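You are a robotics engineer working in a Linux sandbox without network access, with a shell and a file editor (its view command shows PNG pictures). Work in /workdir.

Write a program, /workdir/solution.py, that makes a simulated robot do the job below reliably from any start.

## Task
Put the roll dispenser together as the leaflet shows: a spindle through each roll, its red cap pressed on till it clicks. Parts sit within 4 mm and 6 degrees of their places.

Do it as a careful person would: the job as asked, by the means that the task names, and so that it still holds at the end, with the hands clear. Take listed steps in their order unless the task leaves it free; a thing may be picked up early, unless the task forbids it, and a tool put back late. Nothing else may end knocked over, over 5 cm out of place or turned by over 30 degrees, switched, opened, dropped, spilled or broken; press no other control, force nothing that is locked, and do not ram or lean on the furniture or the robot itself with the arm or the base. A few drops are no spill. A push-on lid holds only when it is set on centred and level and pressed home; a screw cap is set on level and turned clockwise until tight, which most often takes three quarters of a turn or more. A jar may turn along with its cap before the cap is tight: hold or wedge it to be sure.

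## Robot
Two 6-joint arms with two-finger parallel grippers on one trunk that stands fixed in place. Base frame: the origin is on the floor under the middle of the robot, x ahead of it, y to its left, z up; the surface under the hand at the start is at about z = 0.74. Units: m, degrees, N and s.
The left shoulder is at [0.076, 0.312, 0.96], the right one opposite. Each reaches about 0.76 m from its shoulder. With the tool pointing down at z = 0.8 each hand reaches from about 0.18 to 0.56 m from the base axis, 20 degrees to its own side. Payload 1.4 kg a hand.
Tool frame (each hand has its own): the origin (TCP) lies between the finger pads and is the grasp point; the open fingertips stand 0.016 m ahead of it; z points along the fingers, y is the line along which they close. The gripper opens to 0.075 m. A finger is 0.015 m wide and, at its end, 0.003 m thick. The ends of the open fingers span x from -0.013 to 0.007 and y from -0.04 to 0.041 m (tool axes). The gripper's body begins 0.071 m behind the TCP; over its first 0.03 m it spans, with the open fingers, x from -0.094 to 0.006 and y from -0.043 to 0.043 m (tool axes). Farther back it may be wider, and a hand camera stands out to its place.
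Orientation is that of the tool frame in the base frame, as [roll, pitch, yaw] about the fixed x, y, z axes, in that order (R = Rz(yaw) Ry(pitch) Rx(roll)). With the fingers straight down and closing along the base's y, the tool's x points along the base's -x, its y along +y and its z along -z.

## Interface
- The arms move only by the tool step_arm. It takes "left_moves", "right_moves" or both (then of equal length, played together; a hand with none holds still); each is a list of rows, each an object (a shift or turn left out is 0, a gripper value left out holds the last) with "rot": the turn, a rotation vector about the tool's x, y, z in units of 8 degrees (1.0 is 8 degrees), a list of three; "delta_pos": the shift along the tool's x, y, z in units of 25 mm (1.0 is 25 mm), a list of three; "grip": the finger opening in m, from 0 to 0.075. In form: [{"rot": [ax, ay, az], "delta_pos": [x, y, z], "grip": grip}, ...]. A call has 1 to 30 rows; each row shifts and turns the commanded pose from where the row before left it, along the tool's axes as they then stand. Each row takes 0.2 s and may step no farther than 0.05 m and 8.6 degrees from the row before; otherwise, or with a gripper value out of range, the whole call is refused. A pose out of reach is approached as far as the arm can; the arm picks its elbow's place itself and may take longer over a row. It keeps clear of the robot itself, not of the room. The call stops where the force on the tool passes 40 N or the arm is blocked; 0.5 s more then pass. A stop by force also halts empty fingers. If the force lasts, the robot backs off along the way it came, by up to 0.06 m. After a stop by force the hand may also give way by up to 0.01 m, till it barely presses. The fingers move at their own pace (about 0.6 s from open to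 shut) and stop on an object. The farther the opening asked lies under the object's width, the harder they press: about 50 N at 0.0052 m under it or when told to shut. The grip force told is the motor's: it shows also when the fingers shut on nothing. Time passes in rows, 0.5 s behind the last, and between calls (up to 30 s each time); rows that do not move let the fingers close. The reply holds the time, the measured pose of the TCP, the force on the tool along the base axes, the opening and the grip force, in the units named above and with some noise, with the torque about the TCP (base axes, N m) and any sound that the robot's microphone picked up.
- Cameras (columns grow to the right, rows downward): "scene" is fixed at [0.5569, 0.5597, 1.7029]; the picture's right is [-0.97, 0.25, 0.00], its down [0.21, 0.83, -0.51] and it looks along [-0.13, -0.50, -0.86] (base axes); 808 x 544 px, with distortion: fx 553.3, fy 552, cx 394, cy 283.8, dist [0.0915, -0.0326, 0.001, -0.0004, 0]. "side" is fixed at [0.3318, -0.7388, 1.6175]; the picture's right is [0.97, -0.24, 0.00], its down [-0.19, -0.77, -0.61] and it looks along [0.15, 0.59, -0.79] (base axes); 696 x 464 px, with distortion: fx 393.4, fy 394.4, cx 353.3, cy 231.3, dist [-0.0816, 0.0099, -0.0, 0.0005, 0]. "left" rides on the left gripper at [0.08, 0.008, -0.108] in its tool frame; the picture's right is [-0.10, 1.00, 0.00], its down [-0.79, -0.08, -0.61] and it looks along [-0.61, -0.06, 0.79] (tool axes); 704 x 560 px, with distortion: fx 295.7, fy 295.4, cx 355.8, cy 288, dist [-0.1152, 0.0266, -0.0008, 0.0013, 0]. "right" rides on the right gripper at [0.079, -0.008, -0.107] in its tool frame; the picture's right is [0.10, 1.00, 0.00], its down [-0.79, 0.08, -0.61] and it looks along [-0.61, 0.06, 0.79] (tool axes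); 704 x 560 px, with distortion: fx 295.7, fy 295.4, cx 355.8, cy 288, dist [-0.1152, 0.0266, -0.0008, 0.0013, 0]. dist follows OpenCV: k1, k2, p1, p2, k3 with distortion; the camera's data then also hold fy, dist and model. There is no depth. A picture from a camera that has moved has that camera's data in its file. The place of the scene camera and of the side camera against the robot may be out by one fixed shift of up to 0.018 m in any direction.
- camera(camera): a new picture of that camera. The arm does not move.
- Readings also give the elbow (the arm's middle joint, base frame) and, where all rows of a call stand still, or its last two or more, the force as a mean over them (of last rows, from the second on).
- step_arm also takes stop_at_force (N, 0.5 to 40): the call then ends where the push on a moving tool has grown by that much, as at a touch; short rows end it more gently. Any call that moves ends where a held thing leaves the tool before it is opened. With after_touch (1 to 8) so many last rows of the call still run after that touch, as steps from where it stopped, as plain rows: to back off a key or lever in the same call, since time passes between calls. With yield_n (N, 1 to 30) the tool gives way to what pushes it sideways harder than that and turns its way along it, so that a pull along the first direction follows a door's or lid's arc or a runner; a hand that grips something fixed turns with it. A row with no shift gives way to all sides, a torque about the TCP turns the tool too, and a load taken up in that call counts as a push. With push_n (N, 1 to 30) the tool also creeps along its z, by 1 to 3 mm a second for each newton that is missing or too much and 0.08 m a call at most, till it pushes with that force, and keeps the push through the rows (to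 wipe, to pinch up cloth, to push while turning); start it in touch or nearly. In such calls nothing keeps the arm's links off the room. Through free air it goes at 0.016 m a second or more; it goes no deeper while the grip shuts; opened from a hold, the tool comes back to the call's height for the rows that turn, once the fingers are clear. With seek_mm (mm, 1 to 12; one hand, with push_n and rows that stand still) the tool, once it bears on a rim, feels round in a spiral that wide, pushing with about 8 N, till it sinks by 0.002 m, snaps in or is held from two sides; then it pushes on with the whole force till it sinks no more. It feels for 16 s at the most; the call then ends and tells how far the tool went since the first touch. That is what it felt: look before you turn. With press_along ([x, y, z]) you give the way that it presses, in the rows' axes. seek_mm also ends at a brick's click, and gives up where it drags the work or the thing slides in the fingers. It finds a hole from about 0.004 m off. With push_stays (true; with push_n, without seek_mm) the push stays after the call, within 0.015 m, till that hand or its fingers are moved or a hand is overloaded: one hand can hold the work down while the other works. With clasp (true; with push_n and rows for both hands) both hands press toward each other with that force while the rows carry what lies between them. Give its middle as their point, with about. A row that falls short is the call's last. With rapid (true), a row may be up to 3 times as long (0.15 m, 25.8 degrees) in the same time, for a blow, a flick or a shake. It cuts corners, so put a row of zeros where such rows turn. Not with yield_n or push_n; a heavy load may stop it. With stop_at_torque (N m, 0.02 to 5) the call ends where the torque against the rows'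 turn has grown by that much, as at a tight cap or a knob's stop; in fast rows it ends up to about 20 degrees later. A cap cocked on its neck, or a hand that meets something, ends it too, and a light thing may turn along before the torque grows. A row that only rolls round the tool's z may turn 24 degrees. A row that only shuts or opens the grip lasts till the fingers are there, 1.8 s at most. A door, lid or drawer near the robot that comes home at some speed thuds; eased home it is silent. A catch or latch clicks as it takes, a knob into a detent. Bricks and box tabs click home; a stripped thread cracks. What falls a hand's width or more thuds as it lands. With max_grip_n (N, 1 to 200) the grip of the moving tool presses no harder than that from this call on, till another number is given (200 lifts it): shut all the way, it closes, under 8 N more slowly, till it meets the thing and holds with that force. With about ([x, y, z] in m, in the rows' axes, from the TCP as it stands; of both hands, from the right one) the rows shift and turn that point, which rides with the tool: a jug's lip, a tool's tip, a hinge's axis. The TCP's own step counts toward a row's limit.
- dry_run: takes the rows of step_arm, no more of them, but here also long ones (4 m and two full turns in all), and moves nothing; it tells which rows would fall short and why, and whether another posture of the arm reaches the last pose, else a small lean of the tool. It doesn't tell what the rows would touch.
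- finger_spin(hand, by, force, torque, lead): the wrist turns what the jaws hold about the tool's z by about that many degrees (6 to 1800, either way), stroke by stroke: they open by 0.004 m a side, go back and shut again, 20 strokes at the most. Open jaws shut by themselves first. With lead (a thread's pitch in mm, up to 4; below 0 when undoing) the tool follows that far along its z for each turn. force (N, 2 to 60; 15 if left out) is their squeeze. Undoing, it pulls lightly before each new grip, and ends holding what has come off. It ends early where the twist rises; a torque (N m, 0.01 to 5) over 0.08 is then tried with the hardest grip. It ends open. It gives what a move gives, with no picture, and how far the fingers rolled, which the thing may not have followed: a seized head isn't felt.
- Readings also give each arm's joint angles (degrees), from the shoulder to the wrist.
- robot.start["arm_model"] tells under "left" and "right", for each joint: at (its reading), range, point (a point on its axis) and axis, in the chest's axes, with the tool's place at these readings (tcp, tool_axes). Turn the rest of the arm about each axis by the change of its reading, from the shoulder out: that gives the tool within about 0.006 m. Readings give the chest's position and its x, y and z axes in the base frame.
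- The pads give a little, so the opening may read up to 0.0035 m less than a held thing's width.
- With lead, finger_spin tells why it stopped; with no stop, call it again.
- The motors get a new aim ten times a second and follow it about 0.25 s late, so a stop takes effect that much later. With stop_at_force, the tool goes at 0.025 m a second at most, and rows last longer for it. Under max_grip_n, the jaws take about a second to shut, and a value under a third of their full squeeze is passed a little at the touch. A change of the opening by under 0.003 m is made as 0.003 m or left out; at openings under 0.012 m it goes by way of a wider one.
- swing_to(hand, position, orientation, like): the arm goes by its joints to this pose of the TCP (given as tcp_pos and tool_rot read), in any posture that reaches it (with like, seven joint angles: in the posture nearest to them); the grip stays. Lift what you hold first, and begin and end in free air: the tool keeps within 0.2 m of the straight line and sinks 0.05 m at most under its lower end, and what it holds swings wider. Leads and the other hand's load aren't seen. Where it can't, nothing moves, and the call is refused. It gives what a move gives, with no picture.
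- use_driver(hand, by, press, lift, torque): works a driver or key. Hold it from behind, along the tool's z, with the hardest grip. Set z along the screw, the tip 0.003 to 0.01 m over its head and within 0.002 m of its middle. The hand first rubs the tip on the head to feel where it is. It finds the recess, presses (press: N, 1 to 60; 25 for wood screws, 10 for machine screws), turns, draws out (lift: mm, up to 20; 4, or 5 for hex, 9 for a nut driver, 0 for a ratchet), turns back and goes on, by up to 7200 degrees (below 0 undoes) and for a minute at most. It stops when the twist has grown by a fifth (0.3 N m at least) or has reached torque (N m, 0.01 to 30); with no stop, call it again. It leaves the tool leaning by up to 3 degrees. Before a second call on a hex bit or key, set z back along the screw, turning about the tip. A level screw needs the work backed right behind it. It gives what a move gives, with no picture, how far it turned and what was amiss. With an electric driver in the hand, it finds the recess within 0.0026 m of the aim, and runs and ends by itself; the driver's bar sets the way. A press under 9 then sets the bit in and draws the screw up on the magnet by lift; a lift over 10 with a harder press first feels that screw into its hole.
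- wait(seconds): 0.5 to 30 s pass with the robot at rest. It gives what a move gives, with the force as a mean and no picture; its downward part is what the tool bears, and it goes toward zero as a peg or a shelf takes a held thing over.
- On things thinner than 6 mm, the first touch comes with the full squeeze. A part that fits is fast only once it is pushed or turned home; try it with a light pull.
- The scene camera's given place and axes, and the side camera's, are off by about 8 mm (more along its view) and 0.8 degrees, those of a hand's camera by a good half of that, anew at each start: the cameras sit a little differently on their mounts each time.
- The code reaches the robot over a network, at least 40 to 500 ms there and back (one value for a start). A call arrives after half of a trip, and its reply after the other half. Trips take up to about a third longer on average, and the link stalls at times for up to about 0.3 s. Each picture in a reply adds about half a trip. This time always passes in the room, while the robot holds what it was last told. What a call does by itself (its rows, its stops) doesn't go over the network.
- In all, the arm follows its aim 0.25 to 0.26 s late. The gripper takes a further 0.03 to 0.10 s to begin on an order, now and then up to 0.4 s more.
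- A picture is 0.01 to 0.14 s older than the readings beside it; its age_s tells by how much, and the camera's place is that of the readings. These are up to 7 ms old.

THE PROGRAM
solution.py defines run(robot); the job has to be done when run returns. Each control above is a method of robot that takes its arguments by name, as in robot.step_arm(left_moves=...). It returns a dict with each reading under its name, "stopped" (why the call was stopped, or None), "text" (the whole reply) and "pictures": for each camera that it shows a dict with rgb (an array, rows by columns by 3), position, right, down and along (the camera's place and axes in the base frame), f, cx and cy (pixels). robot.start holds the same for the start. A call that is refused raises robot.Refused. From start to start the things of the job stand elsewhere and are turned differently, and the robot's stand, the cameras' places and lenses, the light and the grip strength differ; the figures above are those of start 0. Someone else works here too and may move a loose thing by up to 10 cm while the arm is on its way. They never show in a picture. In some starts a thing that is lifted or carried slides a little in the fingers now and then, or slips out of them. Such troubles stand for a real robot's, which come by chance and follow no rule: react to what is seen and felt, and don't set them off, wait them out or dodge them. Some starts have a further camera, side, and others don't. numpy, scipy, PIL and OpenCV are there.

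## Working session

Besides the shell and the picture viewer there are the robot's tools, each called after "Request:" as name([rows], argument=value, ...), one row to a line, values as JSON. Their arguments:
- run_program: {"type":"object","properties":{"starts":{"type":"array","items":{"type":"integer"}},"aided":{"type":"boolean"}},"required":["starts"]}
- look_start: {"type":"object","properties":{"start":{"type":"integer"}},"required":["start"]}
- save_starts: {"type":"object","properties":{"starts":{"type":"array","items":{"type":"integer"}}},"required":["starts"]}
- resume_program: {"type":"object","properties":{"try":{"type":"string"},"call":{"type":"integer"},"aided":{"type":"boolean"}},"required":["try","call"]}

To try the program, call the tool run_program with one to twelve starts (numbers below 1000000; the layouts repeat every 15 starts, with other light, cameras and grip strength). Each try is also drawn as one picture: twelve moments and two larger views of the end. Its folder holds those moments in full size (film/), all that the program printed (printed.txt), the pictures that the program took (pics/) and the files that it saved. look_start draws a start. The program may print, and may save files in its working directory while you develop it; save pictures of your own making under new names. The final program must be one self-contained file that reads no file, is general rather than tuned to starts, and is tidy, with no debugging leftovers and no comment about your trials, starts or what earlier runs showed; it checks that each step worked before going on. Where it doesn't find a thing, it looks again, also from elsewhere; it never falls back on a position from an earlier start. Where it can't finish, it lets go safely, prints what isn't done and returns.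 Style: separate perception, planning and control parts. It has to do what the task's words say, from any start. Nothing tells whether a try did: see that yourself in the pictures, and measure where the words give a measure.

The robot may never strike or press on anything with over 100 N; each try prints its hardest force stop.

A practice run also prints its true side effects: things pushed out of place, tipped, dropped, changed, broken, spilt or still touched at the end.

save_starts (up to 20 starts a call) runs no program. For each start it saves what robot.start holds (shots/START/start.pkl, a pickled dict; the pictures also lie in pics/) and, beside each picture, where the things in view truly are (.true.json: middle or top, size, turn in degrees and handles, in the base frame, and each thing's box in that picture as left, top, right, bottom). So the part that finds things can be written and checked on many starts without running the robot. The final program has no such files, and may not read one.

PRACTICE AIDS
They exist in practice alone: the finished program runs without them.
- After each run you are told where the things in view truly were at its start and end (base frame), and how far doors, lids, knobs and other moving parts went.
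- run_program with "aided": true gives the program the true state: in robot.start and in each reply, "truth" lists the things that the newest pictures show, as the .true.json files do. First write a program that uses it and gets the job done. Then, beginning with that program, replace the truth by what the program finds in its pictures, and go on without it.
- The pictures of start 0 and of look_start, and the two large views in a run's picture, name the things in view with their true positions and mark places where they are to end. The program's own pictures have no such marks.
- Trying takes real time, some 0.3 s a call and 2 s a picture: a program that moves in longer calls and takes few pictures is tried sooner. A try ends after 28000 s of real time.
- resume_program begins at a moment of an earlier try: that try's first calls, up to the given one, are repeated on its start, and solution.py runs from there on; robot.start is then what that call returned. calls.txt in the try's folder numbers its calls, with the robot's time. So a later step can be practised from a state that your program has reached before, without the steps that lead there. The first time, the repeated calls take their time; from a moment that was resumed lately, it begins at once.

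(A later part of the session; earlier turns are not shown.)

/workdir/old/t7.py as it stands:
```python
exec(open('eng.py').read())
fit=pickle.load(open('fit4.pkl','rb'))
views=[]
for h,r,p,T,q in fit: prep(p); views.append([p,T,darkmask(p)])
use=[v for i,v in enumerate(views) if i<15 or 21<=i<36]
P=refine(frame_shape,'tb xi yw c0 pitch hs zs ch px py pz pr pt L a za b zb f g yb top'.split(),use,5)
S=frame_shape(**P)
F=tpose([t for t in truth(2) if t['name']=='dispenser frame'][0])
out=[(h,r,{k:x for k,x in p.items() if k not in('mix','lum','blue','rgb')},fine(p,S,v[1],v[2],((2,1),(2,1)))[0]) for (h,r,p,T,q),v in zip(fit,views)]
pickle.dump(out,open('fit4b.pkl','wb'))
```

```bash
cd /workdir; cut -c1-210 runs/007_start7/printed.txt | grep -v '^    true' | sed -n 12,125p
```

```text
in left t155.8 F [-1.9, 2.9, 2.6] M [-0.13, 0.01, -0.05] w43.7 18.2 [-0.4  0.6 -1.4  0.4 -0.  -0.4] 
open left t157.0 F [-0.2, -0.6, 0.8] M [-0.02, 0.0, 0.0] w52.7 0.1 [ 0.   1.1 -1.3  0.5  0.1 -0.3] 
  look left 16 brown:7,-6,-2/0 frame:7,-2,0/0 
   in frame [-0.5  0.2 -1.   0.   1.3 -0. ]
SAVED rolls after call 16 t 158.9
  look right 19 s1:2,-2,1/0 
down right t167.6 F [-0.5, -0.7, 0.9] M [-0.01, 0.04, 0.02] w44.0 0.1 [ 0.5 -1.   2.4 -0.4  0.2 -0.3] 
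shut right t169.6 F [1.0, -0.4, 0.3] M [0.0, 0.02, -0.02] w27.0 58.9 [ 0.5 -0.3 -0.7  0.4  0.2 -0.4] 
lift right t171.8 F [3.0, -1.0, -1.0] M [-0.05, -0.01, -0.01] w27.0 59.1 [ 0.7 -0.3 -2.1 -0.2 -0.  -0.1] 
   lead [-0.  -0.7  0.5  0.3  0.3  0.1]
  look right 24 s1:5,-4,-6/-21 
   in hand [-3.9  0.2  3.1  0.5 -2.5 -0.4]
SAVED hold2 after call 24 t 171.8
  look left 26 s1:3,-3,0/46 frame:6,-2,0/0 
   in hand [-1.9  0.1 -0.3  0.6 -0.  -0.5]
    tip [111.9  -5.9  55.7] knob [355.7  -2.6  46.7] roll [-0.5  0.1 -0.9]
    tip [110.    1.2  28.8] knob [354.    1.3  29.5] roll [-0.5  0.1 -0.9]
slot right t179.8 F [-1.7, -0.3, 0.9] M [-0.05, 0.02, -0.07] w27.0 58.9  
    tip [106.   -1.   -1.1] knob [350.   -0.6  -0.3] roll [-0.5  0.1 -0.9]
  look left 30 s1:4,-2,-1/-4 frame:6,-2,0/0 
   in hand [-2.   0.1 -0.2  0.7 -0.1 -0.4]
    tip [106.1  -0.4  -1.5] knob [350.1  -0.5  -0.4] roll [-0.5  0.1 -0.8]
enter right t183.2 F [1.6, -0.1, -1.7] M [-0.1, -0.01, 0.0] w27.0 58.8  
    tip [70.8 -0.5 -1.1] knob [314.8  -0.2  -1.5] roll [-0.5  0.1 -0.8]
   lead [ 0.  -1.   0.7  0.1  0.6 -0.2]
through right t186.4 F [2.0, -0.7, -1.3] M [-0.08, 0.01, -0.01] w27.0 58.9  
    tip [-88.1  -0.2   1.2] knob [155.9  -1.3   2.5] roll [-0.5  0.1 -0.8]
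   lead [ 0.2 -0.4  0.1  0.3  0.9 -0.1]
SAVED through2 after call 32 t 186.4
home right t188.8 F [-1.4, -7.4, 3.1] M [0.21, 0.01, 0.05] w27.0 58.8  
    tip [-129.1   -1.9   -2.1] knob [114.9  -1.3  -0. ] roll [-0.5  0.1 -0.8]
   lead [ 0.3 -0.4  0.2 -0.4  1.2 -0.4]
  look left 34 s1:5,-2,-2/-9 frame:6,-2,0/0 brown:6,-6,-1/-1 ['spindle 1']
    tip [-129.1   -2.    -2.1] knob [114.9  -1.3  -0. ] roll [-0.5 -0.  -0.7]
open right t191.2 F [-1.4, -2.2, 1.6] M [0.01, -0.01, 0.07] w41.8 0.0 [-0.4  2.9  1.3  0.7  0.1  0.1] 
  look right 37 s1:6,-2,0/0 frame:6,-2,0/0 
    tip [-129.     0.     0.1] knob [115.   -0.2   0.2] roll [-1.2  0.1  0.1]
SAVED spindle2 after call 37 t 193.0
  look right 39 s2:4,-4,0/0 
down right t199.2 F [-2.7, 1.2, 0.7] M [0.01, 0.02, 0.01] w44.8 0.0 [-0.6  0.4  0.4  0.2 -0.   0.5] 
shut right t200.4 F [2.6, -0.7, 2.3] M [0.06, -0.01, 0.01] w26.7 59.1 [-0.5  1.  -0.7  0.6  0.2  0.4] 
lift right t202.6 F [2.7, -1.0, -1.3] M [-0.08, 0.01, 0.03] w26.7 58.8 [-1.6 -1.2 -3.5 -0.4  0.1 -0. ] 
   lead [ 0.1 -0.5 -0.2  0.8 -0.3 -0.3]
  look right 43 s2:2,-2,14/-8 
   in hand [  4.9  -0.1 -12.9   0.    5.9  -0.4]
SAVED hold1 after call 43 t 202.6
  look left 45 s2:4,0,8/-53 frame:6,-2,0/0 
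   in hand [ 4.5  0.1 -8.1 -0.7  3.8 -0.2]
    tip [113.2   1.8  35.6] knob [357.    0.5  45.2] roll [-0.8 -0.2  0.4]
    tip [109.6   1.1  28.7] knob [353.6   1.3  29.2] roll [-0.8 -0.2  0.4]
slot right t212.4 F [1.5, 0.2, 0.6] M [0.12, 0.02, -0.06] w26.7 59.2  
    tip [100.1  -2.4  12.6] knob [343.9  -1.2   3.4] roll [-0.8 -0.2  0.4]
enter right t214.3 F [1.0, -0.7, -0.6] M [0.2, 0.02, 0.02] w26.7 59.5  
    tip [68.3 -2.3  3.7] knob [312.3  -1.1   0.1] roll [-0.8 -0.2  0.4]
   lead [ 0.1 -0.8  0.5 -0.2 -1.  -0.4]
through right t217.4 F [-0.6, -0.7, -0.4] M [-0.01, -0.05, 0.03] w26.7 59.5  
    tip [-86.9  -1.1   0.9] knob [157.   -0.2   3.7] roll [-0.8 -0.2  0.4]
   lead [ 0.2  0.  -0.2  0.1 -0.2 -0.7]
SAVED through1 after call 52 t 217.4
home right t219.8 F [-0.7, -12.9, 11.6] M [0.14, 0.02, 0.22] w26.7 59.5  
    tip [-110.    -2.2  -25.4] knob [132.9  -1.7  -2.6] roll [-0.8 -0.2  0.4]
   lead [ 0.7  0.3  0.2 -2.9  4.7 -1.4]
  look left 54 s2:3,3,-12/-9 frame:6,-2,1/0 white:6,-3,0/0 ['spindle 2']
    tip [-110.    -2.2  -25.4] knob [132.9  -1.7  -2.6] roll [-0.8 -0.2  0.3]
open right t222.3 F [-0.8, -1.2, 0.6] M [-0.07, 0.03, 0.06] w41.8 0.2 [ 2.6 20.1  2.2  5.  -0.6 -0.1] 
  look right 57 s2:6,24,2/-10 frame:6,-2,0/0 ['spindle 2']
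    tip [-131.6    0.    -0. ] knob [112.4   0.   -0. ] roll [-0.8 -0.2  0.4]
SAVED spindle1 after call 57 t 224.1
  look left 59 c3:10,-1,0/0 
down left t233.1 F [-0.2, 0.1, 1.4] M [-0.03, 0.03, -0.05] w43.7 0.0 [ 0.7  0.8  1.   0.4  0.4 -0.3] 
shut left t234.7 F [2.0, 2.9, 1.6] M [0.05, 0.01, -0.04] w26.7 59.3 [ 0.1 -0.2  1.3  0.   0.3  0.1] 
  look left 63 c3:10,-2,1/0 
   in hand [ 0.3 -0.1 -0.7 -0.1  0.7  0.3]
knob right t243.0 F [-1.3, 0.2, 2.5] M [0.13, 0.0, 0.03] w26.7 59.5 [-1.   1.1 -0.7  0.3  0.4  0.2] 
  look left 70 c3:8,-3,-1/4 s1:7,-3,0/-1 frame:6,-2,0/0 ['frame']
    tip [-128.5    1.2   -0. ] knob [115.5   0.1  -0.4] roll [-1.  -0.1 -0. ]
lined left t250.3 F [-0.2, 1.4, -1.1] M [-0.01, 0.0, -0.06] w26.7 58.8 [ 0.4 -0.2 -0.2 -0.2 -0.   0. ] 
SAVED lined2 after call 73 t 250.3
on left t251.4 F [0.3, -0.7, -0.3] M [0.0, 0.0, -0.04] w26.7 59.0 [-0.7  0.5 -0.1 -0.2  0.4 -0.1] 
   lead [-0.1 -0.2 -0.1 -0.   0.1  0.1] cap [-140.5  -44.7   35.4]
on left t252.6 F [1.3, 0.2, -1.9] M [-0.02, -0.01, 0.0] w26.7 59.0 [ 0.3  0.8 -0.8  0.2 -0.3  0.3] 
   lead [-0.2 -0.  -0.4  0.6 -0.1 -0.2] cap [-133.9  -43.6   34.7]
on left t253.7 F [-1.6, -0.5, -0.3] M [0.04, 0.03, -0.01] w26.7 58.8 [ 0.7  0.8 -0.7  0.2  0.2 -0.1] 
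   lead [-0.3 -0.3  0.   0.1 -0.3  0. ] cap [-128.8  -43.3   34.8]
  look left 77 c3:8,-2,0/3 s1:7,-3,0/-1 frame:6,-2,0/0 ['spindle 1']
SAVED on2 after call 77 t 253.7
F 5 cap [-127.4  -44.3   35.7]
   left t256.1 F [2.9, 6.1, -1.2] M [0.01, -0.01, -0.04] w26.7 59.4 [ 0.7 -0.8  0.5 -0.  -0.4  0.2] 
      lead [-0.3  0.3 -0.4  0.5 -3.2 -0.4] tau [-1.6 -0.  -0.1 -0.  -0.6 -0. ]
   right t256.1 F [-2.7, -6.3, 1.4] M [0.02, 0.0, 0.03] w26.7 59.0 [-0.8  1.9 -0.1  0.1  0.5  0.3] 
      lead [ 0.2 -0.4  0.4 -1.9  2.6 -0.1] tau [ 1.5 -0.2 -0.5 -0.2  0.6  0. ]
F 10 cap [-125.6  -44.    35.7]
   left t257.2 F [1.3, 11.3, -2.7] M [-0.1, 0.05, -0.12] w26.7 59.1 [ 1.  -2.6  0.5 -0.5 -0.7  0. ]  ('heard', 'snap')
      lead [-0.6  0.1 -0.5  1.  -5.9 -0.4] tau [-3.1 -0.1 -0.1 -0.1 -1.2 -0. ]
   right t257.2 F [-1.4, -11.6, 2.0] M [0.03, -0.08, -0.07] w26.7 59.2 [-1.1  2.9  0.7  0.5  0.4  0.4]  ('heard', 'snap')
      lead [ 0.6 -0.4  0.1 -2.7  5.2  0. ] tau [ 3.1 -0.4 -1.  -0.4  1.1  0. ]
F 15 cap [-124.5  -44.3   36.5]
   left t258.6 F [2.1, 18.4, 1.2] M [-0.09, 0.06, -0.16] w26.7 58.4 [ 0.7 -3.7  1.2 -0.8 -0.7 -0.3] 
      lead [-1.   0.1 -0.3  0.6 -8.8 -0.2] tau [-4.7 -0.1 -0.2 -0.1 -1.8 -0. ]
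   right t258.6 F [-0.4, -18.4, 2.5] M [-0.28, 0.03, 0.04] w26.7 59.0 [-1.3  3.8  1.5  0.8  0.4  0.6] 
      lead [ 1.  -0.5 -0.  -3.9  7.7 -0.1] tau [ 4.6 -0.7 -1.4 -0.7  1.7  0. ]
F 20 cap [-123.5  -44.7   36.9]
   left t259.7 F [0.0, 21.9, -0.1] M [0.12, -0.03, 0.01] w26.7 58.8 [ 0.3 -4.7  1.6 -1.  -0.7 -0.5] 
      lead [ -1.3   0.   -0.3   0.3 -11.8  -0. ] tau [-6.2 -0.1 -0.2 -0.1 -2.4 -0. ]
   right t259.7 F [-2.1, -21.2, 2.5] M [-0.24, 0.02, 0.04] w26.7 59.1 [-1.4  5.   1.6  1.   0.4  0.8] 
      lead [ 1.3 -0.6 -0.  -5.  10.4 -0.1] tau [ 6.1 -0.9 -1.9 -0.9  2.2  0. ]
F 25 cap [-122.1  -45.1   37.4]
   left t260.9 F [3.8, 30.5, -1.0] M [-0.03, -0.01, -0.2] w26.7 58.7 [-0.1 -6.1  2.1 -1.1 -0.7 -0.5] 
      lead [ -1.6   0.1  -0.4   0.3 -14.9  -0.3] tau [-7.8 -0.2 -0.3 -0.1 -3.  -0. ]
   right t260.9 F [-2.9, -28.8, 0.3] M [0.03, -0.03, 0.02] w26.7 59.0 [-1.8  6.   2.4  1.1  0.5  1. ] 
      lead [ 1.6 -0.7  0.1 -6.6 13.1 -0.2] tau [ 7.6 -1.1 -2.4 -1.1  2.8  0. ]
F 30 cap [-120.8  -45.4   37.5]
   left t262.1 F [0.6, 35.4, -0.4] M [0.05, 0.0, -0.1] w26.7 58.8 [-0.4 -7.3  2.2 -1.3 -0.8 -0.7] 
      lead [ -1.9   0.1  -0.5   0.5 -17.8  -0.3] tau [-9.4 -0.2 -0.3 -0.2 -3.7 -0. ]
```

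```bash
cd /workdir; cat t6.py | head -40; cat t7.py | head -30; cat t8.py | head -30
```

```text
exec(open('dev.py').read())
ims=[]
for s in range(15):
    st=start_of(s); row=[]; out=[]
    for c in ('scene','side'):
        p=st['pictures'][c]; v=View(p); T=pose(p['position'],np.c_[p['right'],p['down'],p['along']])
        sw=Sweep(v,T); m=(sw.layer(TABLE,BLUE)>0).reshape(len(sw.XS),-1).astype(np.uint8)
        row.append(m)
        m=cv2.morphologyEx(m,cv2.MORPH_OPEN,np.ones((7,7),np.uint8)); n,lab,stats,_=cv2.connectedComponentsWithStats(m)
        P=sw.GRID[lab.ravel()==1+stats[1:,4].argmax()]
        out.append((P.min(0)[:2],P.max(0)[:2]))
    print(s,*out)
    ims.append(np.dstack([row[0],row[1],row[1]])[::-1,::-1]*255)
mont([np.ascontiguousarray(i) for i in ims],'v/a.png',3,1.0)
exec(open('dev.py').read())
L=load_log(sys.argv[1]); st=L[0][2]; B,E=fresh(st); N=int(sys.argv[2]); who=sys.argv[3:]
E.note=lambda t,c,m,s: (t in who) and print('   ',t,c,m,None if s is None else '%d m%.2f c%.2f e%.0f sh%.2f'%s[3:8], '' if s is None or not B.knows(t) else 'surp %.1f'%B.surprise(t,c,s))
for c in ('scene','side','right','left'): E.see(c,st['pictures'][c],read_pose(st,c) if c in HANDS else None)
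ims=[]
for k,(name,kw,r) in enumerate(L[1:N],1):
    if name=='camera':
        c=kw['camera']; t=time.time(); E.see(c,r['pictures'][c]); print(k,c,'%.1fs'%(time.time()-t),[n for n in THINGS if not B.knows(n)]); ims.append(drawn(B,E,c,r['pictures'][c]))
    else:
        for h in HANDS: B.set_reading(h,read_pose(r,h)); B.opening[h]=r[h+'_width']
mont(ims,'v/a.png',3,.9)
exec(open('dev.py').read())
L=load_log('005')
for k,kr in ((23,22),(26,25)):
    B,E=load_state('runs/005_start7/atframe.pkl'); r=L[kr][2]
    for h in HANDS: B.set_reading(h,read_pose(r,h)); B.opening[h]=r[h+'_width']
    G = pose((.109, -0.003, .040), turn(EZ*np.pi/2)) @ grasp_pose(0, -25*DEG, 0, 0)
    B.put('frame','right',inverse(G),spread(2,2))
    q0=B.local['joints right'].copy(); T0=B.pose('right')
    B.loosen('joints right',np.diag(np.array([.1,.5,.5,1,1,1])*DEG)**2)
    print(E.see('right',L[k][2]['pictures']['right']))
    print((B.local['joints right']-q0)/DEG, np.sqrt(np.diag(B.cov)[B.slot['joints right']])/DEG, twist_between(T0,B.pose('right'))/TW)
```

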